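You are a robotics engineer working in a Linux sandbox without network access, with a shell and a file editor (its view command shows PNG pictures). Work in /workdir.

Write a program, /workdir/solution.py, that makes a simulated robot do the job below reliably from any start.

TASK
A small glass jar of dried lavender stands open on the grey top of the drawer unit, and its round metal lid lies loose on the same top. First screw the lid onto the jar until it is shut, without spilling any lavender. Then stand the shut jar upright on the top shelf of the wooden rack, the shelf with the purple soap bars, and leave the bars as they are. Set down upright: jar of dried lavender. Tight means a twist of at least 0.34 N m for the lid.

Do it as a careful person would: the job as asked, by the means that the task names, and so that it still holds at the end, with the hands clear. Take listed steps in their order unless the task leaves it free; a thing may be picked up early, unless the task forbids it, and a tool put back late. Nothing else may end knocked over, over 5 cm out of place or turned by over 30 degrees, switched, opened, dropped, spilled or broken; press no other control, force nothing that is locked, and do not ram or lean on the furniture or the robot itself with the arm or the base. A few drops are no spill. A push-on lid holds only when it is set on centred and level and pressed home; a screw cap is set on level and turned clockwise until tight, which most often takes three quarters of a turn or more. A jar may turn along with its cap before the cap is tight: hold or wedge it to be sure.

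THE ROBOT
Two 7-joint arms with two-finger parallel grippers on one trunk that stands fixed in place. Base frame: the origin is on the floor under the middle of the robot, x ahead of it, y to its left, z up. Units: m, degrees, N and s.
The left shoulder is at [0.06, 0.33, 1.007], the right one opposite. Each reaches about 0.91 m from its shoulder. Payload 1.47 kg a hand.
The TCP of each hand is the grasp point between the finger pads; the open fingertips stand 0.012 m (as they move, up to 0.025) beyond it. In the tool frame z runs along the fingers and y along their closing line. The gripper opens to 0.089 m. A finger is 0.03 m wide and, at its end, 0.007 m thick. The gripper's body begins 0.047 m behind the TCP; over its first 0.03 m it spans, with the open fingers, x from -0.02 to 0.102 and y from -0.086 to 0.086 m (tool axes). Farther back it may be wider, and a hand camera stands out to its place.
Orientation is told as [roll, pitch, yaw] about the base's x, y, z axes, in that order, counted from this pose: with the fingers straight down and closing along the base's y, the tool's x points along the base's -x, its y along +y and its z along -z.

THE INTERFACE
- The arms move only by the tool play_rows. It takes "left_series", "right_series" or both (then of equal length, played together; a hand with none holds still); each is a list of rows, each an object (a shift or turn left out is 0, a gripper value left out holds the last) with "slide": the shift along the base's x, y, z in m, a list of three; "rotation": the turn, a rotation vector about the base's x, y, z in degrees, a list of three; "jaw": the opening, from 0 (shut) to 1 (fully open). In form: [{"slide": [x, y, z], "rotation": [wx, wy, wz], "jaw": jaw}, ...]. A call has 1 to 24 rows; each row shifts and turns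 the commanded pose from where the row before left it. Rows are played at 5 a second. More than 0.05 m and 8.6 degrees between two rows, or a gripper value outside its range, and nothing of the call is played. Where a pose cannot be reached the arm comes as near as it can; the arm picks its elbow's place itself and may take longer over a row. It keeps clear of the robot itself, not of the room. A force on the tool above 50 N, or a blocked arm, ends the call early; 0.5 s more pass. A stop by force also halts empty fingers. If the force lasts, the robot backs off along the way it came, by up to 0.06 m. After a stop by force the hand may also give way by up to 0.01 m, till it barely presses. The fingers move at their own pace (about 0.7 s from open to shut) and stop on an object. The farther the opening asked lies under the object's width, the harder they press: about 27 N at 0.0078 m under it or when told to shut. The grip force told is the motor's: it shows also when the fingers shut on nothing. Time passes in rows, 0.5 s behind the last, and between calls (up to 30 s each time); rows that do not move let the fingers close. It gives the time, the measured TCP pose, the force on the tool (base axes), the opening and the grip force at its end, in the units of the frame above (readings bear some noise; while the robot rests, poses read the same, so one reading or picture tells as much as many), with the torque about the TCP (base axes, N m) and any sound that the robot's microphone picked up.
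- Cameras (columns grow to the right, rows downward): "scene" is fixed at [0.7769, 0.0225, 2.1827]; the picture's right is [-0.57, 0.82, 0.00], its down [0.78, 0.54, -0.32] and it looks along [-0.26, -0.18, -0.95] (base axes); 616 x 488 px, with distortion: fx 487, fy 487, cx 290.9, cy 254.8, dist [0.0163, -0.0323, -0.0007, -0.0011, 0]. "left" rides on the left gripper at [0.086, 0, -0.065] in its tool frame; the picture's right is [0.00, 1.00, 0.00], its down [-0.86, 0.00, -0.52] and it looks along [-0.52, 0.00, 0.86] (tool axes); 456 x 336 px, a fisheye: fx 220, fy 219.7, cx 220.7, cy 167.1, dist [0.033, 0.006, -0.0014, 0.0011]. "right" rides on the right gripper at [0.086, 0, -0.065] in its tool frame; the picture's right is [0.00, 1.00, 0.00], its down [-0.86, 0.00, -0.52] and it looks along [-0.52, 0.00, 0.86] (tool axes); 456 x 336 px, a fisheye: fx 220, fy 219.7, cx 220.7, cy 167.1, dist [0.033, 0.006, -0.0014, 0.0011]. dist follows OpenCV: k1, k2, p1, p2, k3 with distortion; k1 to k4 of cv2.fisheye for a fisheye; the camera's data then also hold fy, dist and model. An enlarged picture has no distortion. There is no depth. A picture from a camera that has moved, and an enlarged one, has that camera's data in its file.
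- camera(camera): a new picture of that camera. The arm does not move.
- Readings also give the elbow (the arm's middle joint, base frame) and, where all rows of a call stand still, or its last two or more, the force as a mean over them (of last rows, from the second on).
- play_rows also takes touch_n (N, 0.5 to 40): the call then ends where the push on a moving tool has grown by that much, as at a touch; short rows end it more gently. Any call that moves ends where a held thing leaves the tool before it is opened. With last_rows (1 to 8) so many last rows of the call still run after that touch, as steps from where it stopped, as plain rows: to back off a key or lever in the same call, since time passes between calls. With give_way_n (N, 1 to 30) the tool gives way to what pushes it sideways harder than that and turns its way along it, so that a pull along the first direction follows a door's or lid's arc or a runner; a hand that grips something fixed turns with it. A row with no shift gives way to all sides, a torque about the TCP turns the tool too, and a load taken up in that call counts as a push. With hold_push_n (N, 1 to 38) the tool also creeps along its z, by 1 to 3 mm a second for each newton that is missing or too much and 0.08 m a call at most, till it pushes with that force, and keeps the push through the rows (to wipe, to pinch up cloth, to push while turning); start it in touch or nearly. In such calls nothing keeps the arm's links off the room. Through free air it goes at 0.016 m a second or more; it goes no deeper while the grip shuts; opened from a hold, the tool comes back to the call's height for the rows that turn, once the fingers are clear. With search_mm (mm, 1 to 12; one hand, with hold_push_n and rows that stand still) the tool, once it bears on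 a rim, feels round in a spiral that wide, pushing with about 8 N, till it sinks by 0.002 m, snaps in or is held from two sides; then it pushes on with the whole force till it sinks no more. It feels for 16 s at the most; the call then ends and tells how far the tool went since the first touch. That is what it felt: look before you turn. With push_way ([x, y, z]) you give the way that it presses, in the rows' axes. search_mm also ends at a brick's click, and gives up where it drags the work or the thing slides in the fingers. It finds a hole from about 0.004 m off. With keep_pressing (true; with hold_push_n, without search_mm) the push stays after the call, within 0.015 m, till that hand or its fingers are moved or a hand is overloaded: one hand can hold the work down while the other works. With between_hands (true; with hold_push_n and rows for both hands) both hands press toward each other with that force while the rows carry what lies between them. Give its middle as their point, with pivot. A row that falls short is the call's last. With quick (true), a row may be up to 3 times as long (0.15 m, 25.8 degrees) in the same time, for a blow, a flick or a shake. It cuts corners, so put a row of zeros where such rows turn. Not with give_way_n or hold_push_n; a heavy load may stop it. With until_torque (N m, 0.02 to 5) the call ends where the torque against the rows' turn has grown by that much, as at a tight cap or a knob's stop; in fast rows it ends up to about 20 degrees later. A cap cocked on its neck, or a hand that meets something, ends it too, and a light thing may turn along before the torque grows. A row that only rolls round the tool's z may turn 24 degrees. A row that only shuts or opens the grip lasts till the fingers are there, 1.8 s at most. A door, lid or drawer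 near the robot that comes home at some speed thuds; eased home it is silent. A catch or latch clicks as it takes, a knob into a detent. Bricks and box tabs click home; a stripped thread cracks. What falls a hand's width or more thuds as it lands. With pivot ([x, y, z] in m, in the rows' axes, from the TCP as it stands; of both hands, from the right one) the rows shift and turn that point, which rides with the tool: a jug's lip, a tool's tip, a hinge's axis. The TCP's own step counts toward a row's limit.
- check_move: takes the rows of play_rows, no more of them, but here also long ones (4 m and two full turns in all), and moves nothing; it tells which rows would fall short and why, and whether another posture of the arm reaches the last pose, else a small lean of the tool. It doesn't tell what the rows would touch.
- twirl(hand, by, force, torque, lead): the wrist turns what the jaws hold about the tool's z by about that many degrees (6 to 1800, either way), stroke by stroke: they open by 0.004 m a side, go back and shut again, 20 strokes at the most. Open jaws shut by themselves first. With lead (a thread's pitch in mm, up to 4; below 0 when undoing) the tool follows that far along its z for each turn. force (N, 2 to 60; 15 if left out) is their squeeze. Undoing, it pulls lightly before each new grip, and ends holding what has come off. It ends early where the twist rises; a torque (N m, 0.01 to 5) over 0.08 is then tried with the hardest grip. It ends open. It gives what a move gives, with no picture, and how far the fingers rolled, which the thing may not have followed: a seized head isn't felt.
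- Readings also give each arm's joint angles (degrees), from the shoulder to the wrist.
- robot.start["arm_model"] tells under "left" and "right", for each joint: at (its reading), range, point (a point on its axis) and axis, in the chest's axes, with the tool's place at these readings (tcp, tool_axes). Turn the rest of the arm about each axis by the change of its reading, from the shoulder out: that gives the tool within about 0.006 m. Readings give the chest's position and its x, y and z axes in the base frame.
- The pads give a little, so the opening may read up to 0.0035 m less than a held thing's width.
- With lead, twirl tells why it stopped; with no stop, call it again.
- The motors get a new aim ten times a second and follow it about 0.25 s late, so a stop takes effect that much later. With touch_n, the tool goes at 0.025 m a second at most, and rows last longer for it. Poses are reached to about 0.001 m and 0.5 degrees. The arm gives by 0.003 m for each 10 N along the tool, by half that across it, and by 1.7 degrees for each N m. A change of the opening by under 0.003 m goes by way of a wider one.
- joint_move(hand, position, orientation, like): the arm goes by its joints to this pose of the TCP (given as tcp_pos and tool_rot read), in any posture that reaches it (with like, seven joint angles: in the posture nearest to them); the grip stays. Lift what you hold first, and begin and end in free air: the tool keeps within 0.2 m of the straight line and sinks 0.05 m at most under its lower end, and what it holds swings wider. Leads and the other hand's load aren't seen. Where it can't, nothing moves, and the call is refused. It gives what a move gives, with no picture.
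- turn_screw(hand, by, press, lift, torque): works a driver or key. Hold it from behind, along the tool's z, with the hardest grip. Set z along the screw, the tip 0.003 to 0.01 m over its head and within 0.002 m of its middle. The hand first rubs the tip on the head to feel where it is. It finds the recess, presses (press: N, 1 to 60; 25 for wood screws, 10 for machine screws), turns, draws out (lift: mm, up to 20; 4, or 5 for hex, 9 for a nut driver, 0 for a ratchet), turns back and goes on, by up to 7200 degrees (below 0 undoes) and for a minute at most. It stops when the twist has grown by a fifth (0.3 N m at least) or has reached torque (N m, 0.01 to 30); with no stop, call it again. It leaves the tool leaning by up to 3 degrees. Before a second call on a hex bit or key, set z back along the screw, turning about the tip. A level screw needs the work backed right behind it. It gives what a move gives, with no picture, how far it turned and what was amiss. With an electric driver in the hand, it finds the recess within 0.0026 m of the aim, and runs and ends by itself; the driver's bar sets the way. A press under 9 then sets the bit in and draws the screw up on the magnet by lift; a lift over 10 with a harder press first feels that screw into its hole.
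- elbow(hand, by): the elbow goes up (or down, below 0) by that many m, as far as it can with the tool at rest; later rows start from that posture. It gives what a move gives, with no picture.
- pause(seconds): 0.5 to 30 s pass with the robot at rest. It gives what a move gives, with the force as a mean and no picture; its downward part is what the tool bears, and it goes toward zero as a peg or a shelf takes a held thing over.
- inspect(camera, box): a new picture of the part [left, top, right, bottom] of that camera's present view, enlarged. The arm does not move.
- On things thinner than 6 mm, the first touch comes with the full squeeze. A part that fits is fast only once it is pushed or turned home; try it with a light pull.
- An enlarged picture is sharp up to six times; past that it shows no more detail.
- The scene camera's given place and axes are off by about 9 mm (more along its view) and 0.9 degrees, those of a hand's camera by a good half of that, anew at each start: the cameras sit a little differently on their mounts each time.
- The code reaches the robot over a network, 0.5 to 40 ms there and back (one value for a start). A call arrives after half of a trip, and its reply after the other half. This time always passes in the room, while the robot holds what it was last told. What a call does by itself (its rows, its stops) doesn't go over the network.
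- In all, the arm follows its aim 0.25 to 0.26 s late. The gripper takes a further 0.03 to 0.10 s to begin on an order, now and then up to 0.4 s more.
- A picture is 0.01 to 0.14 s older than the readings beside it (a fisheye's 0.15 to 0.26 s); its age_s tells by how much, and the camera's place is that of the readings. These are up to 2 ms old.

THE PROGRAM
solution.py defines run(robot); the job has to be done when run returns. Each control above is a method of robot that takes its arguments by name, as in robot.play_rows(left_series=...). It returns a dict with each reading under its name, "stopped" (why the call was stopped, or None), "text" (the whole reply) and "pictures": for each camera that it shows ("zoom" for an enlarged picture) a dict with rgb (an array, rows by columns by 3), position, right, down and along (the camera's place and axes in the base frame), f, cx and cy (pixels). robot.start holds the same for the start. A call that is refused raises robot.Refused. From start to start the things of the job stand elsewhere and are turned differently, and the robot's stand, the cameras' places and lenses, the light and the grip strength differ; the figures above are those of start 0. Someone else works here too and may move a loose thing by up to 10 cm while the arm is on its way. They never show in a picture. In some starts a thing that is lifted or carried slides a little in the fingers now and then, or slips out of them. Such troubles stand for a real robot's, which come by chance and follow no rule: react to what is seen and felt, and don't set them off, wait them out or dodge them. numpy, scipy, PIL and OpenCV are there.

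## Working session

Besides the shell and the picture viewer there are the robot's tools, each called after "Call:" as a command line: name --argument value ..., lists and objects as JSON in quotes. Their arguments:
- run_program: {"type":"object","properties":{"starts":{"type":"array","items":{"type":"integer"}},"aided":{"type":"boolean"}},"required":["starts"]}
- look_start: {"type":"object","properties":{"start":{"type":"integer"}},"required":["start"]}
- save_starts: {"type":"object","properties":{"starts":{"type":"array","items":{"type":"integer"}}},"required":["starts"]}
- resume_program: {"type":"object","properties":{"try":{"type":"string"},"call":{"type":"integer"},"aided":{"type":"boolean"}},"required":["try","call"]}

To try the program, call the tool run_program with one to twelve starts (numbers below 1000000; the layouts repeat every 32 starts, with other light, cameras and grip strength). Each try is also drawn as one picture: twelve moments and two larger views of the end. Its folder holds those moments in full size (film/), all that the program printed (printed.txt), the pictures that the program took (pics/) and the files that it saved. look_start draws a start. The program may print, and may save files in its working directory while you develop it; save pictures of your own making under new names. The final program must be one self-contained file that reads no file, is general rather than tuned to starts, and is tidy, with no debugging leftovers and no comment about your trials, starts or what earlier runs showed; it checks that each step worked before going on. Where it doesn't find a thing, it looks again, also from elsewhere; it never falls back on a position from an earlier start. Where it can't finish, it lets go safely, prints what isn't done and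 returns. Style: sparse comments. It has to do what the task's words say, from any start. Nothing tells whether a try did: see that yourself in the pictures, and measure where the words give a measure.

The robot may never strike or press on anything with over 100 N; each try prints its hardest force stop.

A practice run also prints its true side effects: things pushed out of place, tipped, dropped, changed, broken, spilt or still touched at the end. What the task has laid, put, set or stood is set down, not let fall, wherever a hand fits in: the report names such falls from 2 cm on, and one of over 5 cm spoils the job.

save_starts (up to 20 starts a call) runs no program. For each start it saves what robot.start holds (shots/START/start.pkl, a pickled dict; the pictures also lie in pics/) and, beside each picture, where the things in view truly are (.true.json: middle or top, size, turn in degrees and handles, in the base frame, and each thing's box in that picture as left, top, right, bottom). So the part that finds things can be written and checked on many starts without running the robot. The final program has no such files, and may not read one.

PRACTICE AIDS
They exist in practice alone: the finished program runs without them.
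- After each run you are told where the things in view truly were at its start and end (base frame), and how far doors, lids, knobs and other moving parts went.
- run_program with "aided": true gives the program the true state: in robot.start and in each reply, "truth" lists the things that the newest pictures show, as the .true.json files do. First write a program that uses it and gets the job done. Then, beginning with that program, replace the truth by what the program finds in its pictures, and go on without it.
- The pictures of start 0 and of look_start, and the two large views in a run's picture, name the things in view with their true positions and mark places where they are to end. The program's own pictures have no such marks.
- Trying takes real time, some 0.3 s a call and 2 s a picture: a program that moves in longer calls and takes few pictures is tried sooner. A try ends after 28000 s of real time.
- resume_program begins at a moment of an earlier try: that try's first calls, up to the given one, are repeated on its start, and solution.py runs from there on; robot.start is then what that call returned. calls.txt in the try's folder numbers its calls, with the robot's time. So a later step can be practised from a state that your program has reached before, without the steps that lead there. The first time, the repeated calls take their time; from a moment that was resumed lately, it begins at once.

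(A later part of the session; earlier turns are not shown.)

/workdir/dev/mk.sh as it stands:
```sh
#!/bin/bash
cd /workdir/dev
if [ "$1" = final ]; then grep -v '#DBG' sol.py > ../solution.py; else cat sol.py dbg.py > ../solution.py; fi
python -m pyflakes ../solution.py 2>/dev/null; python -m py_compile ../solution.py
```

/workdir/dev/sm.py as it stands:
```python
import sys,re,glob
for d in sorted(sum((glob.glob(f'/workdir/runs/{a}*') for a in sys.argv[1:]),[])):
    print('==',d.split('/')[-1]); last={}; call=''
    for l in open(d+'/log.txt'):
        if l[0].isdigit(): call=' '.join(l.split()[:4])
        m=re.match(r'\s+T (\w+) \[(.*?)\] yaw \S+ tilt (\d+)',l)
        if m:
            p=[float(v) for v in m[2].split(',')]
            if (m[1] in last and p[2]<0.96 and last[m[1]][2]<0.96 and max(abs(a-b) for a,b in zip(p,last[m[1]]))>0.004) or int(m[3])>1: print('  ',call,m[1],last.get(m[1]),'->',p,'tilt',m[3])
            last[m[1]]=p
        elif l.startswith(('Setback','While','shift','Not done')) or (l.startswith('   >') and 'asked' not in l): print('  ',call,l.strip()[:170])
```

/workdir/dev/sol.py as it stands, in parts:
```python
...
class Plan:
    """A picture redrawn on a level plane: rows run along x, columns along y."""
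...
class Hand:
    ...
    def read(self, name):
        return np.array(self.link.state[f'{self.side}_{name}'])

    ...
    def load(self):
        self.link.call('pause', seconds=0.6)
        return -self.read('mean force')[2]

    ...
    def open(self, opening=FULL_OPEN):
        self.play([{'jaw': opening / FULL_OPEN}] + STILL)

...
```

```bash
cd /workdir/dev; sed -i 's/SPOTS.append((kind, cam, near, TRUTH\[0\], table))/SPOTS.append((kind, cam, near, TRUTH[0]))/' sol.py; ./mk.sh; python sm.py 029; grep -n "" ../runs/029_start223/log.txt | sed -n '/shift/,$p' | cut -c1-200 | sed -n 20,110p
```

```text
== 029_start217
   24 p l 25.8 shift jar [0.5119 0.1523] [0.453 0.24 ] [0.453 0.24 ] True [ 0. -0. -1.] [ 0.9937 -0.1125  0.    ]
   37 p l 50.4 jar [0.51, 0.153, 0.946] -> [0.45, 0.24, 0.946] tilt 0
== 029_start218
   24 p l 25.9 shift jar [0.4365 0.1227] [0.453 0.18 ] [0.453 0.18 ] True [ 0.  0. -1.] [0.8555 0.5177 0.    ]
   38 p l 50.7 jar [0.435, 0.122, 0.946] -> [0.452, 0.179, 0.946] tilt 0
   157 j r 216.8 jar [0.453, 0.18, 1.046] -> [0.562, -0.23, 1.345] tilt 2
   157 j r 216.8 lid [0.453, 0.18, 1.089] -> [0.561, -0.23, 1.387] tilt 2
== 029_start219
   24 p l 27.0 shift jar [0.7143 0.1903] [0.453 0.24 ] [0.453 0.24 ] True [ 0.129  -0.1163 -0.9848] [ 0.7313 -0.6596  0.1736]
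   37 p l 58.4 jar [0.716, 0.19, 0.946] -> [0.455, 0.24, 0.946] tilt 0
== 029_start220
   32 p l 34.8 shift lid [0.6478 0.0303] [0.628 0.046] [0.628 0.046] True [ 0.1698 -0.0362 -0.9848] [ 0.9632 -0.2053  0.1736]
   46 p l 58.9 lid [0.648, 0.03, 0.907] -> [0.628, 0.046, 0.907] tilt 0
   144 p r 205.9 Setback: the right hand has no good hold of the jar.
   180 p r 260.9 Setback: the right hand has no good hold of the jar.
== 029_start221
   24 p l 26.9 shift jar [0.7099 0.1559] [0.453 0.24 ] [0.453 0.24 ] True [ 0.1677 -0.0449 -0.9848] [ 0.9513 -0.2548  0.1736]
   32 p l 42.2 Setback: the jar touched something while it was carried.
   41 p l 57.0 jar [0.709, 0.155, 0.946] -> [0.691, 0.163, 0.946] tilt 0
   50 p l 65.5 shift jar [0.6924 0.1638] [0.453 0.24 ] [0.453 0.24 ] True [ 0.1679 -0.0441 -0.9848] [ 0.9525 -0.2503  0.1736]
   63 p l 97.3 jar [0.691, 0.163, 0.946] -> [0.453, 0.24, 0.946] tilt 0
== 029_start222
   24 p l 27.6 shift jar [0.7034 0.1013] [0.449 0.19 ] [0.449 0.19 ] True [ 0.1568  0.0746 -0.9848] [0.8893 0.423  0.1736]
   38 p l 61.1 jar [0.702, 0.103, 0.946] -> [0.448, 0.188, 0.946] tilt 0
== 029_start223
   26 p l 27.5 shift jar [0.6326 0.1274] [0.5818 0.1237] [0.451 0.2  ] True [ 0. -0. -1.] [ 0.4309 -0.9024  0.    ]
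   39 p l 56.7 jar [0.632, 0.127, 0.946] -> [0.451, 0.201, 0.946] tilt 0
   58 p l 82.0 > heard: thud
   58 p l 82.0 > stopped in row 9 (left hand): the held thing left the tool; the commanded pose is now the measured one
   58 p l 82.0 Setback: the left hand was stopped: stopped in row 9 (left hand): the held thing left the tool; the commanded pose is now the measured one.
   72 p l 101.6 Setback: the lid was not found.
   83 p l 115.5 Setback: the lid was not found.
   98 p l 133.4 lid [0.6, 0.03, 0.907] -> [0.617, 0.238, 0.907] tilt 180
   104 p l 138.5 lid [0.617, 0.238, 0.907] -> [0.617, 0.238, 0.907] tilt 180
   110 p l 144.6 lid [0.617, 0.238, 0.907] -> [0.617, 0.238, 0.907] tilt 180
   113 p l 147.0 lid [0.617, 0.238, 0.907] -> [0.617, 0.238, 0.907] tilt 180
   116 p l 149.4 lid [0.617, 0.238, 0.907] -> [0.617, 0.238, 0.907] tilt 180
   119 p l 153.0 lid [0.617, 0.238, 0.907] -> [0.617, 0.238, 0.907] tilt 180
   129 p l 174.0 > left hand out of reach, approached as far as the arm can: row 22 (row 22: joint 7 at its end (1 is at the shoulder); short by 0.009 m and 8.0 degrees)
   129 p l 174.0 lid [0.617, 0.238, 0.907] -> [0.464, 0.127, 1.022] tilt 180
   132 p l 174.8 > left hand out of reach, approached as far as the arm can: row 1 (row 1: joint 7 at its end (1 is at the shoulder); short by 0.011 m and 7.0 degrees)
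   133 p l 175.5 > left hand out of reach, approached as far as the arm can: row 1 (row 1: joint 7 at its end (1 is at the shoulder); short by 0.011 m and 7.0 degrees)
   134 p l 176.2 > left hand out of reach, approached as far as the arm can: row 1 (row 1: joint 7 at its end (1 is at the shoulder); short by 0.012 m and 7.0 degrees)
   134 p l 176.2 lid [0.464, 0.127, 1.022] -> [0.463, 0.126, 1.022] tilt 180
   136 p l 180.1 Setback: the left hand felt nothing to set its load on.
   139 p l 183.6 > left hand out of reach, approached as far as the arm can: row 1 (row 1: joint 7 at its end (1 is at the shoulder); short by 0.015 m and 0.0 degrees)
   140 p l 187.8 > the left forearm leant on something, up to 56 N
   140 p l 187.8 > stopped in row 19 (left hand): the arm was blocked (forearm on something outside); the commanded pose is now the measured one
   141 p l 189.1 > the left forearm leant on something, up to 10 N
   145 p l 194.3 > left hand out of reach, approached as far as the arm can: row 1 (row 1: joint 7 at its end (1 is at the shoulder); short by 0.017 m and 7.0 degrees)
   153 p l 206.4 Setback: the lid was not found.
   167 p l 224.0 Setback: the lid was not found.
   178 p l 237.4 Setback: the lid was not found.
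   189 p l 251.1 Setback: the lid was not found.
   200 p l 265.1 Setback: the lid was not found.
   211 p l 279.0 Setback: the lid was not found.
   222 p l 292.8 Setback: the lid was not found.
   233 p l 306.2 Setback: the lid was not found.
63:   spot_jar [0.4522 0.2069] 0.994
64:   fit jar [0.4525 0.2022] [0.4517 0.2013] 0.0228 0.94
65:      T jar [0.451, 0.201, 0.946] yaw -79.0 tilt 0 [0.9, 0.993]
66:      T lid [0.6, 0.03, 0.907] yaw -90.0 tilt 0 [0.9, 0.915]
67:45 p l 61.5 [0.4541, 0.1198, 1.0414] [-0.3, -0.1, -88.1] [-16  -8  41 111   6  75 115] w 0.0771 0.0 [0.13, -0.1, -0.12] [0.05, 0.02, -0.01]
68:   spot_jar [0.4537 0.2013] 0.997
69:   fit jar [0.4518 0.2023] [0.4514 0.2014] 0.0228 0.9
70:      T jar [0.451, 0.201, 0.946] yaw -79.0 tilt 0 [0.9, 0.993]
71:      T lid [0.6, 0.03, 0.907] yaw -90.0 tilt 0 [0.9, 0.915]
72:calibrate [451.5357 200.858   -0.5148   0.2077] [-0.0754  0.0149  0.1305  0.0382 -0.0551 -0.0531]
73:48 p l 65.8 [0.5272, 0.071, 1.0339] [0.4, -0.3, 151.3] [-14  16  50  92 -12  78   9] w 0.0771 0.0 [-0.41, 0.09, 0.1] [0.0, 0.04, 0.0]
74:   spot lid [0.5982 0.0299] 0.136
75:   fit lid [0.5982 0.0299] [0.6    0.0303] 0.0286 0.98
76:      T jar [0.451, 0.201, 0.946] yaw -79.0 tilt 0 [0.9, 0.993]
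77:      T lid [0.6, 0.03, 0.907] yaw -90.0 tilt 0 [0.9, 0.915]
78:51 p l 67.0 [0.5278, 0.0705, 1.0405] [0.4, -0.1, 150.9] [-14  16  50  91 -12  79   8] w 0.0771 0.1 [0.1, -0.25, 0.36] [-0.01, 0.01, -0.01]
79:52 p l 68.7 [0.5994, 0.0295, 1.0397] [-0.2, 0.0, -179.0] [  6  36  39  62 -22  89  41] w 0.0792 0.0 [0.28, -0.26, -0.02] [0.0, 0.01, 0.03]
80:53 p l 69.8 [0.6002, 0.0305, 1.0397] [-0.2, 0.0, -179.0] [  6  36  39  62 -22  89  41] w 0.0792 0.1 [-0.32, 0.07, 0.19] [-0.01, 0.02, 0.01]
81:54 p l 75.1 [0.6002, 0.0298, 0.9252] [-0.2, 0.0, -179.0] [  1  37  39  80 -24  71  44] w 0.0792 0.1 [0.9, 0.5, 0.2] [0.02, 0.0, 0.01]
82:55 p l 75.8 [0.6003, 0.0298, 0.9253] [-0.2, 0.0, -179.0] [  1  37  39  80 -24  71  44] w 0.0792 0.1 [-0.31, -0.21, 0.13] [-0.02, -0.02, 0.03]
83:56 p l 77.3 [0.6005, 0.0302, 0.9253] [0.1, -0.2, -179.1] [  1  37  39  80 -24  71  43] w 0.0576 27.7 [-0.03, -0.08, 0.04] [0.03, 0.0, 0.01]
84:57 p l 79.8 [0.6017, 0.0309, 1.0396] [0.1, -0.2, -179.1] [  6  36  39  62 -21  89  40] w 0.0576 28.2 [-0.04, 0.26, 0.22] [-0.03, 0.01, -0.01]
85:58 p l 82.0 [0.5138, 0.0842, 1.0404] [0.4, 0.4, -125.4] [-2  8 33 96 -5 76 87] w 0.0001 22.5 [0.3, -0.7, 1.6] [0.03, -0.04, -0.02]
86:   > heard: thud
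87:   > stopped in row 9 (left hand): the held thing left the tool; the commanded pose is now the measured one
88:Setback: the left hand was stopped: stopped in row 9 (left hand): the held thing left the tool; the commanded pose is now the measured one.
89:59 p l 83.3 [0.5134, 0.0838, 1.039] [0.2, 0.4, -125.5] [-2  8 33 97 -5 76 87] w 0.0121 0.0 [-0.22, 0.03, 0.17] [0.03, -0.02, 0.01]
90:60 p l 85.0 [0.5136, 0.0836, 1.0391] [0.2, 0.4, -125.5] [-2  8 33 97 -5 76 87] w 0.0889 0.0 [-0.14, -0.24, 0.16] [-0.04, 0.0, 0.04]
91:61 p l 86.6 [0.5138, 0.083, 1.0698] [0.2, 0.4, -125.5] [-2  9 33 91 -5 81 87] w 0.0889 0.1 [-0.13, 0.08, 0.01] [0.04, 0.0, 0.01]
92:62 p l 89.7 [0.3601, 0.3288, 1.2104] [-0.3, -0.1, -179.9] [ -7 -27   5 102   2 106  -2] w 0.0889 0.1 [-0.6, 0.32, 0.38] [-0.02, 0.0, -0.02]
93:   spot lid [ 0.568 -0.102] 0.008
94:   spot lid [ 0.57  -0.104] 0.008
95:65 p l 92.5 [0.479, 0.1998, 1.1682] [0.0, 30.0, 162.9] [  1 -30  12 123   9  57  -7] w 0.0889 0.0 [0.13, -0.25, -0.05] [0.03, 0.0, -0.02]
96:   spot lid [ 0.478 -0.066] 0.031
97:67 p l 95.6 [0.4361, -0.0196, 1.052] [-0.2, 20.1, 136.3] [ 10 -10  30 119   7  50  -6] w 0.0889 0.0 [0.11, -0.51, -0.09] [0.01, 0.0, -0.02]
98:   spot lid [ 0.43 -0.11] 0.014
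99:69 p l 97.3 [0.4337, -0.0204, 1.0998] [-0.1, 20.1, 136.3] [ 10 -11  30 112   7  58  -6] w 0.0889 0.2 [0.09, -0.24, 0.21] [0.01, 0.02, -0.01]
100:70 p l 99.0 [0.4995, 0.0284, 1.1701] [0.5, 29.9, 145.9] [  6 -12  24 107   8  54  -5] w 0.0889 0.1 [-0.19, 0.03, 0.34] [0.0, -0.05, 0.02]
101:   spot lid [0.732 0.32 ] 0.012
102:72 p l 101.6 [0.659, 0.1206, 1.1677] [-0.1, 29.8, 160.5] [ 2 10 20 84 -5 57  2] w 0.0889 0.0 [0.44, 0.08, 0.29] [-0.01, 0.03, -0.01]
103:   spot lid [0.616 0.234] 0.026
104:Setback: the lid was not found.
105:74 p l 102.9 [0.6589, 0.1204, 1.1677] [-0.2, 29.8, 161.0] [ 2 10 20 84 -5 57  3] w 0.0889 0.1 [-0.14, -0.13, -0.02] [-0.02, 0.0, 0.0]
106:75 p l 104.0 [0.6589, 0.1204, 1.1677] [-0.2, 29.8, 161.0] [ 2 10 20 84 -5 57  3] w 0.0889 0.0 [0.27, -0.11, 0.04] [-0.04, -0.02, 0.02]
107:76 p l 107.6 [0.3605, 0.3316, 1.2114] [0.0, 0.1, 179.9] [-10 -27   6 101   3 106  -4] w 0.0889 0.1 [-0.47, 0.27, 0.06] [0.01, 0.04, 0.01]
108:   spot lid [ 0.568 -0.106] 0.008
109:   spot lid [ 0.574 -0.116] 0.007
110:79 p l 110.4 [0.4798, 0.1985, 1.1708] [-0.3, 30.1, 162.6] [ -2 -30  14 122  11  57  -8] w 0.0889 0.0 [0.48, -0.04, 0.14] [-0.06, -0.02, 0.01]
111:   spot lid [0.61  0.238] 0.029
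112:81 p l 112.9 [0.5008, 0.0324, 1.17] [0.1, 29.8, 146.0] [  4 -13  26 107   8  55  -6] w 0.0889 0.1 [0.37, -0.28, -0.12] [0.02, 0.03, 0.01]
113:   spot lid [0.732 0.32 ] 0.018
114:83 p l 115.5 [0.6617, 0.1182, 1.1712] [-0.1, 30.3, 160.3] [ 0 10 22 83 -5 57  3] w 0.0889 0.0 [0.34, -0.11, 0.28] [-0.01, 0.01, 0.01]
115:   spot lid [0.738 0.33 ] 0.013
116:Setback: the lid was not found.
117:85 p l 116.8 [0.6616, 0.1181, 1.171] [-0.1, 30.3, 160.2] [ 0 10 22 83 -5 57  3] w 0.0889 0.0 [-0.08, 0.0, 0.18] [-0.01, 0.0, -0.02]
118:86 p l 118.0 [0.6616, 0.1181, 1.171] [-0.1, 30.3, 160.3] [ 0 10 22 83 -5 57  3] w 0.0889 0.0 [0.02, -0.05, 0.12] [0.03, 0.01, -0.03]
119:87 p l 121.5 [0.3595, 0.3298, 1.2091] [0.4, 0.0, -179.9] [-12 -27   7 102   4 105  -4] w 0.0889 0.0 [-0.61, 0.29, 0.1] [-0.03, -0.03, 0.0]
120:   spot lid [ 0.568 -0.106] 0.009
121:   spot lid [ 0.57  -0.104] 0.008
122:90 p l 124.3 [0.4798, 0.1997, 1.1705] [-0.3, 29.9, 162.9] [ -3 -30  15 122  12  58  -9] w 0.0889 0.2 [0.54, -0.07, 0.4] [-0.01, -0.04, -0.05]
123:   spot lid [0.612 0.238] 0.027
124:92 p l 126.7 [0.5001, 0.0308, 1.1708] [0.0, 30.2, 145.8] [  3 -13  27 107   9  54  -6] w 0.0889 0.1 [-0.18, -0.4, 0.24] [-0.01, -0.01, 0.01]
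125:   spot lid [0.722 0.328] 0.012
126:94 p l 129.3 [0.6596, 0.1186, 1.17] [0.0, 29.8, 160.4] [-1 10 24 83 -6 57  3] w 0.0889 0.0 [0.07, 0.39, -0.05] [0.01, 0.01, 0.0]
127:   spot lid [0.618 0.236] 0.034
128:96 p l 131.9 [0.5579, 0.2499, 1.0476] [0.0, 19.9, 170.7] [ -8 -10  16 121   4  49  -3] w 0.0889 0.0 [-0.53, 0.43, -0.42] [0.02, 0.01, 0.02]
129:   spot lid [0.616 0.238] 0.068
130:98 p l 133.4 [0.5329, 0.2517, 1.0328] [0.3, 0.1, 170.7] [ -8   0  17 106   0  74   0] w 0.0889 0.2 [-0.38, 0.11, 0.11] [0.01, -0.01, -0.05]
131:   spot lid [0.618 0.238] 0.051
132:   fit lid [0.618 0.238] [0.6172 0.2376] 0.029 1.0
133:      T jar [0.451, 0.201, 0.946] yaw -79.0 tilt 0 [0.9, 0.993]
134:      T lid [0.617, 0.238, 0.907] yaw 83.0 tilt 180 [0.9, 0.915]
135:   spot_jar [0.446 0.206] 0.733
136:101 p l 134.7 [0.5323, 0.2508, 1.0399] [0.3, 0.1, 170.8] [ -8   0  17 105   0  75   0] w 0.0889 0.1 [-0.16, -0.01, -0.09] [0.01, 0.0, -0.03]
137:102 p l 136.8 [0.3993, 0.2224, 1.1287] [-0.5, 20.0, 162.2] [ -5 -41  15 131  13  70 -12] w 0.0889 0.1 [-0.04, -0.06, 0.32] [-0.01, 0.0, -0.01]
138:   spot_jar [0.4426 0.2046] 1.0
139:104 p l 138.5 [0.3714, 0.2289, 1.0424] [0.1, -0.1, 161.9] [ -5 -32  18 132  10  79 -10] w 0.0889 0.1 [-0.33, 0.21, -0.39] [0.01, 0.0, -0.02]
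140:   spot_jar [0.4514 0.2065] 0.997
141:   fit jar [0.4522 0.2024] [0.4514 0.2018] 0.023 0.88
142:      T jar [0.451, 0.201, 0.946] yaw -79.0 tilt 0 [0.9, 0.993]
143:      T lid [0.617, 0.238, 0.907] yaw 83.0 tilt 180 [0.9, 0.915]
144:107 p l 139.9 [0.3718, 0.2294, 1.0699] [0.1, -0.1, 161.9] [ -5 -31  17 127   9  83 -10] w 0.0889 0.1 [0.34, -0.11, -0.13] [0.01, 0.02, 0.01]
145:108 p l 142.0 [0.3601, 0.3305, 1.2102] [0.3, 0.0, 179.8] [-14 -27   9 102   4 106  -6] w 0.0889 0.1 [0.16, 0.43, 0.29] [0.01, -0.01, -0.01]
146:   spot lid [ 0.568 -0.104] 0.008
147:   spot_jar [0.446 0.206] 0.727
148:scene errors [array([-0.0056, -0.0025])]
149:edge 0.3979999999999999
150:shelf place [ 0.556 -0.239]
151:110 p l 144.6 [0.3753, 0.2274, 1.0409] [-0.1, -0.1, 162.3] [ -5 -31  18 132   9  78  -9] w 0.0889 0.1 [0.35, -0.52, -0.2] [0.03, -0.02, 0.02]
152:   spot_jar [0.4534 0.2058] 0.988
153:   fit jar [0.4528 0.2021] [0.4518 0.2013] 0.0229 0.9
```

View /workdir/runs/029_start223/film.png

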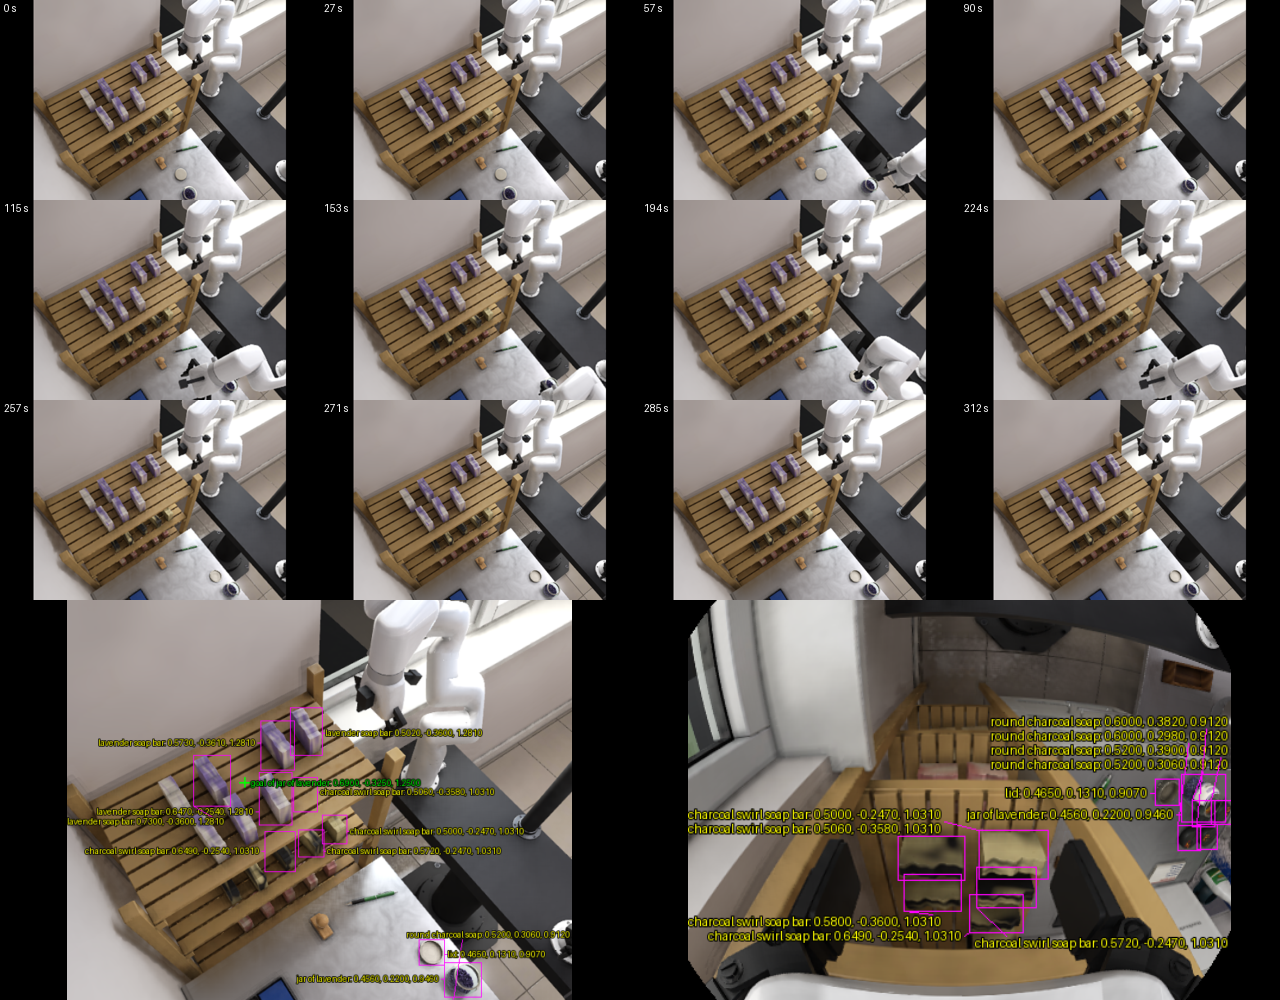

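```bash
cd /workdir/dev; sed -n '/^119 p/,/^153 p/p' ../runs/029_start223/log.txt | grep -v "^   spot\|T jar" | cut -c1-190; echo; sed -n '/^SHUT/,$p' ../runs/029_start220/log.txt | grep -E "^[0-9]+ [pj] r|Setback|T jar|>" | cut -c1-190 | head -60
```

```text
119 p l 153.0 [0.5367, 0.2525, 1.0329] [0.3, -0.1, 170.8] [-31   1  40 105   0  74   0] w 0.0889 0.0 [-0.04, 0.29, 0.07] [0.03, 0.0, -0.02]
   fit lid [0.6172 0.2356] [0.617  0.2375] 0.029 1.0
      T lid [0.617, 0.238, 0.907] yaw 83.0 tilt 180 [0.9, 0.915]
122 p l 154.2 [0.5365, 0.2522, 1.0409] [0.3, -0.1, 170.8] [-31   1  40 104   0  76   0] w 0.0889 0.1 [-0.49, 0.05, 0.26] [0.03, -0.05, 0.0]
123 p l 157.6 [0.617, 0.2382, 1.0389] [0.0, 0.2, 80.5] [-29  24  49  83 -18  82 -79] w 0.0786 0.0 [0.12, 0.11, -0.34] [0.0, -0.03, -0.02]
124 p l 158.7 [0.6162, 0.2374, 1.0403] [-0.1, 0.2, 80.5] [-29  24  49  82 -18  82 -79] w 0.0786 0.0 [-0.2, -0.09, -0.32] [0.02, 0.0, -0.01]
125 p l 164.0 [0.617, 0.2362, 0.9253] [-0.2, -0.2, 80.5] [-30  27  48  97 -22  65 -75] w 0.0786 0.0 [0.6, -0.2, -0.1] [0.02, 0.01, 0.0]
126 p l 164.9 [0.6168, 0.2368, 0.9251] [-0.2, -0.2, 80.5] [-30  27  48  97 -22  65 -75] w 0.0786 0.1 [-0.06, -0.2, 0.08] [-0.03, -0.01, 0.04]
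127 p l 166.6 [0.6168, 0.2368, 0.9251] [-0.2, -0.2, 80.5] [-30  27  48  97 -22  65 -75] w 0.0566 27.6 [-0.03, -0.11, -0.21] [0.01, 0.01, 0.0]
128 p l 169.1 [0.6164, 0.2359, 1.0408] [-0.2, -0.2, 80.5] [-28  24  49  82 -18  82 -78] w 0.0566 28.0 [-0.03, -0.31, 0.24] [0.01, -0.03, -0.01]
129 p l 174.0 [0.4636, 0.1277, 1.0393] [0.0, -0.1, -78.1] [ -13  101  148  103  -91  148 -175] w 0.0565 27.5 [-0.2, 0.1, -0.3] [-0.02, -0.01, -0.03]
   > left hand out of reach, approached as far as the arm can: row 22 (row 22: joint 7 at its end (1 is at the shoulder); short by 0.009 m and 8.0 degrees)
   fit jar [0.4526 0.2028] [0.4522 0.202 ] 0.0228 0.88
      T lid [0.464, 0.127, 1.022] yaw -78.0 tilt 180 [1.015, 1.03]
132 p l 174.8 [0.4631, 0.1272, 1.0393] [0.0, -0.1, -78.1] [ -13  101  148  103  -90  148 -175] w 0.0565 27.2 [0.0, 0.1, -0.4] [0.01, 0.03, -0.02]
   > left hand out of reach, approached as far as the arm can: row 1 (row 1: joint 7 at its end (1 is at the shoulder); short by 0.011 m and 7.0 degrees)
133 p l 175.5 [0.4631, 0.1272, 1.0393] [0.0, -0.1, -78.1] [ -13  101  148  103  -90  148 -175] w 0.0565 27.4 [-1.2, -0.7, -0.4] [0.0, -0.01, -0.03]
   > left hand out of reach, approached as far as the arm can: row 1 (row 1: joint 7 at its end (1 is at the shoulder); short by 0.011 m and 7.0 degrees)
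134 p l 176.2 [0.4631, 0.1272, 1.0393] [0.0, -0.1, -78.1] [ -13  101  148  103  -90  148 -175] w 0.0565 27.9 [-0.2, -0.8, 0.1] [0.01, 0.0, 0.01]
   > left hand out of reach, approached as far as the arm can: row 1 (row 1: joint 7 at its end (1 is at the shoulder); short by 0.012 m and 7.0 degrees)
      T lid [0.463, 0.126, 1.022] yaw -78.0 tilt 180 [1.015, 1.03]
136 p l 180.1 [0.4627, 0.1288, 0.9987] [-0.6, 0.5, -77.7] [ -21  103  139  108  -88  141 -175] w 0.0565 27.9 [0.05, 0.04, 0.01] [0.01, 0.01, 0.0]
Setback: the left hand felt nothing to set its load on.
137 p l 181.6 [0.4636, 0.1292, 1.0422] [-0.6, 0.2, -78.2] [ -17   98  144  102  -86  144 -176] w 0.0565 28.1 [-0.15, 0.2, 0.21] [-0.01, 0.01, 0.02]
139 p l 183.6 [0.465, 0.1281, 1.042] [-0.4, 0.4, -77.7] [ -12  101  148  101  -91  149 -175] w 0.0565 27.7 [-1.0, -0.1, -0.9] [0.02, 0.03, -0.01]
   > left hand out of reach, approached as far as the arm can: row 1 (row 1: joint 7 at its end (1 is at the shoulder); short by 0.015 m and 0.0 degrees)
140 p l 187.8 [0.4658, 0.1304, 0.9979] [0.0, 0.1, -77.1] [ -21  104  140  108  -89  142 -176] w 0.0565 27.9 [0.4, -0.1, 0.1] [-0.06, 0.09, 0.03]
   > the left forearm leant on something, up to 56 N
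   > stopped in row 19 (left hand): the arm was blocked (forearm on something outside); the commanded pose is now the measured one
141 p l 189.1 [0.4651, 0.1296, 0.9984] [0.0, 0.0, -77.1] [ -21  104  140  109  -89  142 -175] w 0.0682 0.1 [-0.18, 0.18, -0.31] [0.01, 0.0, 0.04]
   > the left forearm leant on something, up to 10 N
142 p l 190.6 [0.465, 0.1294, 1.0393] [0.0, 0.0, -77.1] [ -21   96  141  103  -84  141 -175] w 0.0682 0.0 [-0.12, -0.14, 0.1] [-0.01, 0.03, 0.02]
143 p l 192.1 [0.465, 0.1294, 1.0393] [0.0, 0.0, -77.1] [ -21   96  141  103  -84  141 -175] w 0.0885 0.1 [0.31, -0.24, -0.15] [0.0, 0.0, -0.03]
144 p l 193.6 [0.4644, 0.1288, 1.0703] [0.0, 0.0, -77.1] [ -19   92  142   98  -83  142 -175] w 0.0885 0.0 [-0.04, -0.07, 0.32] [-0.02, 0.05, -0.01]
145 p l 194.3 [0.4633, 0.1311, 1.072] [-0.1, -0.1, -78.1] [ -11   96  151   98  -90  151 -175] w 0.0885 0.1 [0.5, -0.2, 0.2] [0.01, 0.0, -0.02]
   > left hand out of reach, approached as far as the arm can: row 1 (row 1: joint 7 at its end (1 is at the shoulder); short by 0.017 m and 7.0 degrees)
146 j l 198.9 [0.3604, 0.3301, 1.21] [0.1, -0.2, 179.9] [  0 -27   0 102   0 105   0] w 0.0885 0.0 [-0.1, 0.4, 0.0] [-0.03, -0.01, 0.02]
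149 p l 201.6 [0.4815, 0.2001, 1.1702] [-0.1, 30.1, 163.0] [  7 -29   8 122   6  57  -4] w 0.0885 0.0 [0.24, -0.16, 0.12] [0.01, -0.02, -0.01]
151 p l 203.9 [0.4973, 0.029, 1.1691] [0.4, 30.2, 145.8] [ 14 -12  18 108   6  54  -4] w 0.0885 0.1 [-0.3, -0.38, -0.08] [0.01, 0.01, 0.0]
153 p l 206.4 [0.6607, 0.1203, 1.1694] [-0.2, 29.9, 160.7] [ 8 10 12 83 -3 57  2] w 0.0885 0.1 [0.18, 0.18, 0.02] [0.03, 0.01, 0.02]

137 j r 192.1 [0.4103, 0.0493, 1.0854] [-0.2, 58.0, -132.9] [ 48 -20  -1 148  -3  -6   2] w 0.089 0.1 [0.0, 0.1, 0.5] [0.02, -0.02, -0.02]
138 j r 193.2 [0.455, 0.0987, 1.0897] [-0.2, 45.8, -132.8] [ 50  -7  -3 126   0  16   0] w 0.089 0.0 [-0.1, -0.2, 0.0] [-0.03, -0.01, -0.02]
139 j r 194.5 [0.5001, 0.148, 1.0935] [0.0, 33.9, -132.6] [50  9 -3 99  1 38 -1] w 0.089 0.1 [-0.5, -0.6, 0.3] [-0.02, 0.01, 0.01]
140 p r 196.0 [0.5028, 0.1454, 1.0295] [0.1, 34.0, -132.6] [ 49  12  -2 106   1  28  -1] w 0.089 0.0 [-0.11, 0.47, -0.27] [0.03, 0.0, 0.0]
141 p r 199.7 [0.4983, 0.1479, 0.964] [0.1, 34.0, -132.6] [ 49  16  -2 112   1  18  -1] w 0.089 0.0 [-0.04, -0.03, 0.28] [0.01, 0.02, -0.01]
142 p r 200.9 [0.4998, 0.1467, 0.964] [0.1, 34.1, -132.6] [ 49  16  -2 112   1  18  -1] w 0.089 0.0 [0.08, 0.53, -0.21] [0.0, -0.01, 0.01]
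143 p r 202.4 [0.5008, 0.1466, 0.9641] [0.1, 34.1, -132.6] [ 49  16  -2 112   1  18  -1] w 0.0677 28.2 [-0.08, 0.07, -0.06] [0.01, -0.01, 0.02]
144 p r 205.9 [0.4993, 0.1496, 1.0639] [0.1, 34.0, -132.5] [ 49  10  -1 102   0  33   0] w 0.0568 27.4 [0.31, 0.04, -1.74] [0.01, -0.05, 0.01]
Setback: the right hand has no good hold of the jar.
147 p r 213.9 [0.4992, 0.1484, 0.9994] [0.2, 34.3, -132.5] [ 48  13  -1 110   0  23   0] w 0.0568 27.4 [0.7, -0.1, -0.1] [-0.01, 0.0, 0.01]
   > stopped in row 24 (right hand): the force on the tool changed by as much as was asked; the commanded pose now lies on the row's line, as far along as the tool got
148 p r 215.2 [0.4993, 0.1484, 0.9994] [-0.3, 34.0, -132.8] [ 48  13   0 109   1  24   0] w 0.0684 0.1 [-0.11, -0.01, -0.15] [0.01, -0.01, -0.03]
149 p r 216.8 [0.4991, 0.1481, 1.0393] [-0.3, 34.0, -132.8] [ 48  11   0 106   0  30   0] w 0.0684 0.1 [-0.08, 0.0, 0.12] [0.02, 0.0, 0.03]
150 j r 217.8 [0.4599, 0.089, 1.0667] [-0.2, 25.7, -133.7] [ 47   0   0 109   0  44   0] w 0.0684 0.0 [0.4, -1.3, -0.8] [0.06, -0.03, 0.02]
151 j r 218.8 [0.4191, 0.0316, 1.0948] [0.3, 17.3, -134.9] [ 46  -8   0 110   0  60   0] w 0.0684 0.2 [0.2, -0.3, 0.3] [-0.01, 0.01, -0.02]
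152 j r 219.9 [0.3761, -0.0242, 1.1223] [-0.2, 8.6, -135.8] [ 45 -14  -1 108   0  77   0] w 0.0684 0.0 [-0.3, 0.2, 0.4] [-0.01, 0.06, -0.01]
153 j r 221.0 [0.3305, -0.0775, 1.1499] [0.0, 0.3, -137.2] [ 44 -19  -1 106   0  93   0] w 0.0684 0.1 [-0.8, -0.5, -1.4] [0.0, 0.0, 0.0]
154 p r 225.5 [0.3302, -0.0778, 1.2002] [0.0, -0.3, 0.0] [  60  -16  -13   94   -4  101 -133] w 0.0684 0.1 [0.03, -0.14, 0.19] [-0.04, 0.02, 0.04]
155 p r 228.2 [0.3264, -0.3313, 1.2305] [0.0, -0.3, 0.0] [  55  -39  -27   99  -18  115 -154] w 0.0684 0.1 [-0.05, -0.85, -0.12] [-0.01, 0.0, -0.01]
      T jar [0.501, 0.15, 0.946] yaw -103.0 tilt 0 [0.9, 0.993]
      T jar [0.501, 0.15, 0.946] yaw -103.0 tilt 0 [0.9, 0.993]
171 p r 243.3 [0.3297, -0.0783, 1.2014] [0.0, -0.3, 0.0] [  61  -16  -14   94   -4  102 -133] w 0.0684 0.1 [-0.15, 0.69, -0.2] [0.01, -0.01, -0.01]
172 j r 246.6 [0.3311, -0.0773, 1.15] [0.0, 0.0, -137.1] [ 42 -18   1 106   0  93   0] w 0.0684 0.2 [-0.6, -0.1, 0.4] [-0.01, 0.0, -0.01]
173 j r 247.6 [0.376, -0.0236, 1.1356] [-0.1, 8.1, -135.8] [ 42 -13   2 105   1  80   0] w 0.0684 0.0 [0.8, 0.1, -0.2] [0.02, 0.02, -0.02]
174 j r 248.6 [0.4184, 0.0321, 1.1216] [0.3, 16.7, -134.8] [ 42  -7   3 105   0  66   0] w 0.0684 0.0 [1.0, -0.4, -0.2] [0.01, -0.01, 0.0]
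175 j r 249.6 [0.4607, 0.0898, 1.108] [-0.2, 25.2, -133.7] [ 42   1   4 102   0  52   0] w 0.0684 0.1 [0.0, 1.1, 0.5] [-0.03, 0.02, -0.04]
176 j r 250.6 [0.4987, 0.1482, 1.0936] [-0.3, 33.7, -132.8] [43  9  5 98 -1 38  1] w 0.0684 0.0 [0.8, -0.2, 0.0] [0.01, -0.02, 0.0]
177 p r 252.2 [0.4991, 0.1481, 1.03] [0.2, 34.0, -132.5] [ 43  11   5 106  -2  28   2] w 0.0886 0.0 [0.16, -0.31, -0.38] [0.0, -0.01, -0.03]
178 p r 255.9 [0.4988, 0.149, 0.9644] [0.2, 34.0, -132.5] [ 46  16   2 112  -2  18   2] w 0.0886 0.0 [0.0, 0.11, -0.13] [0.0, 0.02, 0.03]
179 p r 257.4 [0.499, 0.149, 0.9648] [-0.2, 33.8, -132.3] [ 45  16   2 112  -1  19   0] w 0.0678 27.9 [-0.03, 0.06, 0.07] [-0.01, 0.02, 0.04]
180 p r 260.9 [0.4997, 0.1467, 1.063] [-0.2, 34.0, -132.3] [ 44  10   3 103   0  33   0] w 0.0568 27.6 [-0.34, 0.0, -1.82] [-0.02, -0.02, -0.01]
Setback: the right hand has no good hold of the jar.
183 p r 267.3 [0.4991, 0.1468, 1.0169] [-0.1, 34.0, -132.3] [ 44  12   3 108  -1  26   0] w 0.0568 28.1 [-0.3, -0.1, 0.1] [-0.02, -0.03, 0.0]
   > stopped in row 18 (right hand): the force on the tool changed by as much as was asked; the commanded pose now lies on the row's line, as far along as the tool got
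184 p r 268.7 [0.4983, 0.1469, 1.0169] [-0.1, 34.1, -132.3] [ 44  12   3 108  -1  26   0] w 0.0688 0.1 [0.01, 0.01, -0.01] [-0.01, 0.03, 0.01]
185 p r 270.0 [0.4983, 0.147, 1.041] [-0.1, 34.1, -132.3] [ 44  11   4 106  -1  30   0] w 0.0688 0.2 [-0.06, -0.1, 0.21] [-0.02, 0.0, 0.0]
186 j r 271.0 [0.4592, 0.0874, 1.068] [-0.1, 25.7, -133.5] [ 43   0   3 109   0  45   0] w 0.0688 0.1 [-0.3, -0.1, -0.1] [-0.01, -0.01, 0.03]
187 j r 272.1 [0.4179, 0.0312, 1.0962] [0.0, 17.5, -134.7] [ 42  -8   3 110   1  60   0] w 0.0688 0.1 [0.3, -0.5, 0.2] [0.05, -0.01, -0.04]
188 j r 273.1 [0.376, -0.0246, 1.1226] [0.1, 8.8, -135.8] [ 41 -14   3 108   1  77  -1] w 0.0688 0.1 [-1.5, 0.6, -0.2] [-0.02, 0.04, 0.05]
189 j r 274.2 [0.3303, -0.0779, 1.1501] [0.1, 0.0, -137.1] [ 40 -19   2 106   1  93   0] w 0.0688 0.0 [0.0, -0.3, -1.3] [0.06, 0.01, -0.01]
190 p r 278.7 [0.3313, -0.0776, 1.2001] [0.0, 0.0, 0.1] [  60  -16  -13   94   -4  101 -134] w 0.0688 0.0 [0.44, 0.0, 0.2] [-0.02, 0.01, 0.0]
191 p r 281.4 [0.3252, -0.3293, 1.2302] [-0.1, 0.0, 0.1] [  54  -38  -26   99  -18  115 -155] w 0.0688 0.1 [-0.33, -0.31, 0.06] [-0.02, -0.01, 0.0]
      T jar [0.5, 0.148, 0.946] yaw -100.0 tilt 0 [0.9, 0.993]
      T jar [0.5, 0.148, 0.946] yaw -100.0 tilt 0 [0.9, 0.993]
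207 p r 296.4 [0.3297, -0.078, 1.1995] [-0.1, 0.0, 0.1] [  60  -16  -13   94   -4  102 -134] w 0.0688 0.2 [0.1, 0.04, 0.11] [0.01, 0.01, -0.01]
208 j r 299.7 [0.3301, -0.0774, 1.15] [-0.1, 0.1, -137.1] [ 44 -19  -1 106   0  93   0] w 0.0688 0.0 [1.8, 0.3, 0.4] [0.03, 0.01, -0.02]
209 j r 300.7 [0.3749, -0.024, 1.1355] [0.0, 8.3, -135.8] [ 44 -13   0 106   0  80   0] w 0.0688 0.0 [0.7, -0.4, 0.1] [0.01, -0.01, 0.05]
210 j r 301.7 [0.4183, 0.0312, 1.1213] [-0.1, 16.7, -135.0] [ 44  -7   1 105   0  66   0] w 0.0688 0.1 [0.6, 0.0, -0.6] [0.01, 0.0, -0.01]
211 j r 302.7 [0.459, 0.0884, 1.1076] [0.2, 25.3, -133.6] [ 44   0   2 103   0  52   0] w 0.0688 0.1 [0.1, 0.1, -0.9] [-0.03, 0.02, 0.0]
212 j r 303.7 [0.498, 0.1462, 1.0937] [-0.1, 33.5, -132.4] [44  9  3 99  0 39  0] w 0.0688 0.0 [-0.2, -0.1, 0.1] [0.01, -0.02, -0.02]
213 p r 305.3 [0.4975, 0.146, 1.0278] [0.1, 34.0, -132.4] [ 44  11   3 107  -1  28   0] w 0.0889 0.1 [-0.04, -0.11, 0.02] [0.0, 0.01, -0.03]
214 p r 308.8 [0.497, 0.1473, 0.9651] [0.1, 33.9, -132.8] [ 45  15   3 112  -3  18   2] w 0.0889 0.1 [-0.07, -0.17, 0.01] [0.0, -0.02, 0.01]
215 p r 309.9 [0.4984, 0.1458, 0.9653] [0.1, 34.0, -132.9] [ 44  15   3 112  -2  18   2] w 0.0889 0.1 [0.34, -0.05, 0.34] [-0.01, 0.0, -0.02]
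216 p r 311.0 [0.4975, 0.147, 0.9633] [0.1, 34.0, -132.8] [ 45  16   3 113  -3  18   2] w 0.0889 0.0 [0.25, 0.12, 0.08] [0.01, 0.0, -0.01]
217 p r 312.6 [0.4976, 0.147, 0.9635] [0.0, 34.0, -132.9] [ 45  16   3 113  -3  18   2] w 0.0675 27.9 [-0.04, -0.08, 0.19] [0.04, 0.01, 0.01]
218 p r 316.1 [0.4976, 0.1471, 1.0633] [0.0, 34.0, -132.9] [ 44  10   4 103  -2  33   2] w 0.0671 27.6 [-0.63, -0.36, -1.63] [-0.03, 0.03, 0.07]
      T jar [0.499, 0.149, 1.046] yaw -97.0 tilt 0 [0.999, 1.092]
220 j r 317.1 [0.5009, 0.1148, 1.1386] [0.0, 34.0, -134.8] [42  4  4 98  0 44  0] w 0.0671 27.0 [-0.6, 0.1, -1.2] [-0.01, 0.04, 0.0]
221 j r 318.1 [0.5028, 0.0822, 1.2135] [0.1, 34.1, -136.9] [40  2  3 88  0 56  0] w 0.0671 27.2 [0.0, 0.0, -1.4] [0.01, -0.02, 0.01]
222 j r 319.1 [0.5028, 0.0515, 1.2884] [-0.3, 34.0, -139.4] [39  3  2 74  0 69  0] w 0.0671 27.7 [-0.5, 0.1, -2.3] [-0.01, -0.02, 0.0]
```

```bash
cd /workdir/dev; ls ../runs/029_start223/pics | tr '\n' ' ' | cut -c1-1500; cat > v2.py <<'E'
import pickle,sys,numpy as np
exec('\n'.join(l for l in open('sol.py').read().split('\n') if '#DBG' not in l or 'self.rgb' in l))
from PIL import Image
K=pickle.load(open('/workdir/runs/029_start223/looks.pkl','rb'))
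L=[k for k in K if k[0]=='lid' and k[6]>0]
ims=[]
for k in (L[0],L[4],L[-1]):
    kind,cam,zoom,found,top,middle,radius,strength=k
    p=Plan(zoom,middle,0.045,top,0.0002)
    a=np.clip(p.rgb,0,255).astype(np.uint8)
    b=np.array(Image.fromarray(cam['rgb']).resize((a.shape[1],333)))
    ims.append(np.vstack([a,b]))
Image.fromarray(np.hstack(ims)).save('t.png')
E
python v2.py
```

```text
000_left.json 000_left.png 000_right.json 000_right.png 000_scene.json 000_scene.png 003_scene.json 003_scene.png 005_left.json 005_left.png 008_left.json 008_left.png 009_zoom.json 009_zoom.png 011_left.json 011_left.png 012_zoom.json 012_zoom.png 015_left.json 015_left.png 017_left.json 017_left.png 018_zoom.json 018_zoom.png 020_left.json 020_left.png 021_zoom.json 021_zoom.png 024_left.json 024_left.png 026_left.json 026_left.png 027_zoom.json 027_zoom.png 031_scene.json 031_scene.png 048_left.json 048_left.png 049_zoom.json 049_zoom.png 051_left.json 051_left.png 052_zoom.json 052_zoom.png 054_left.json 054_left.png 055_zoom.json 055_zoom.png 058_left.json 058_left.png 059_zoom.json 059_zoom.png 075_scene.json 075_scene.png 076_scene.json 076_scene.png 078_left.json 078_left.png 081_left.json 081_left.png 084_left.json 084_left.png 087_left.json 087_left.png 092_scene.json 092_scene.png 093_scene.json 093_scene.png 095_left.json 095_left.png 097_left.json 097_left.png 100_left.json 100_left.png 104_scene.json 104_scene.png 105_scene.json 105_scene.png 107_left.json 107_left.png 109_left.json 109_left.png 112_left.json 112_left.png 114_left.json 114_left.png 116_left.json 116_left.png 117_zoom.json 117_zoom.png 121_left.json 121_left.png 123_left.json 123_left.png 124_zoom.json 124_zoom.png 127_scene.json 127_scene.png 129_left.json 129_left.png 130_zoom.json 130_zoom.png 132_left.json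 132_left.png 133_zoom.json 133_zoom.png 135_left.json 135_left.png 136_zoom.json 136_zo
```

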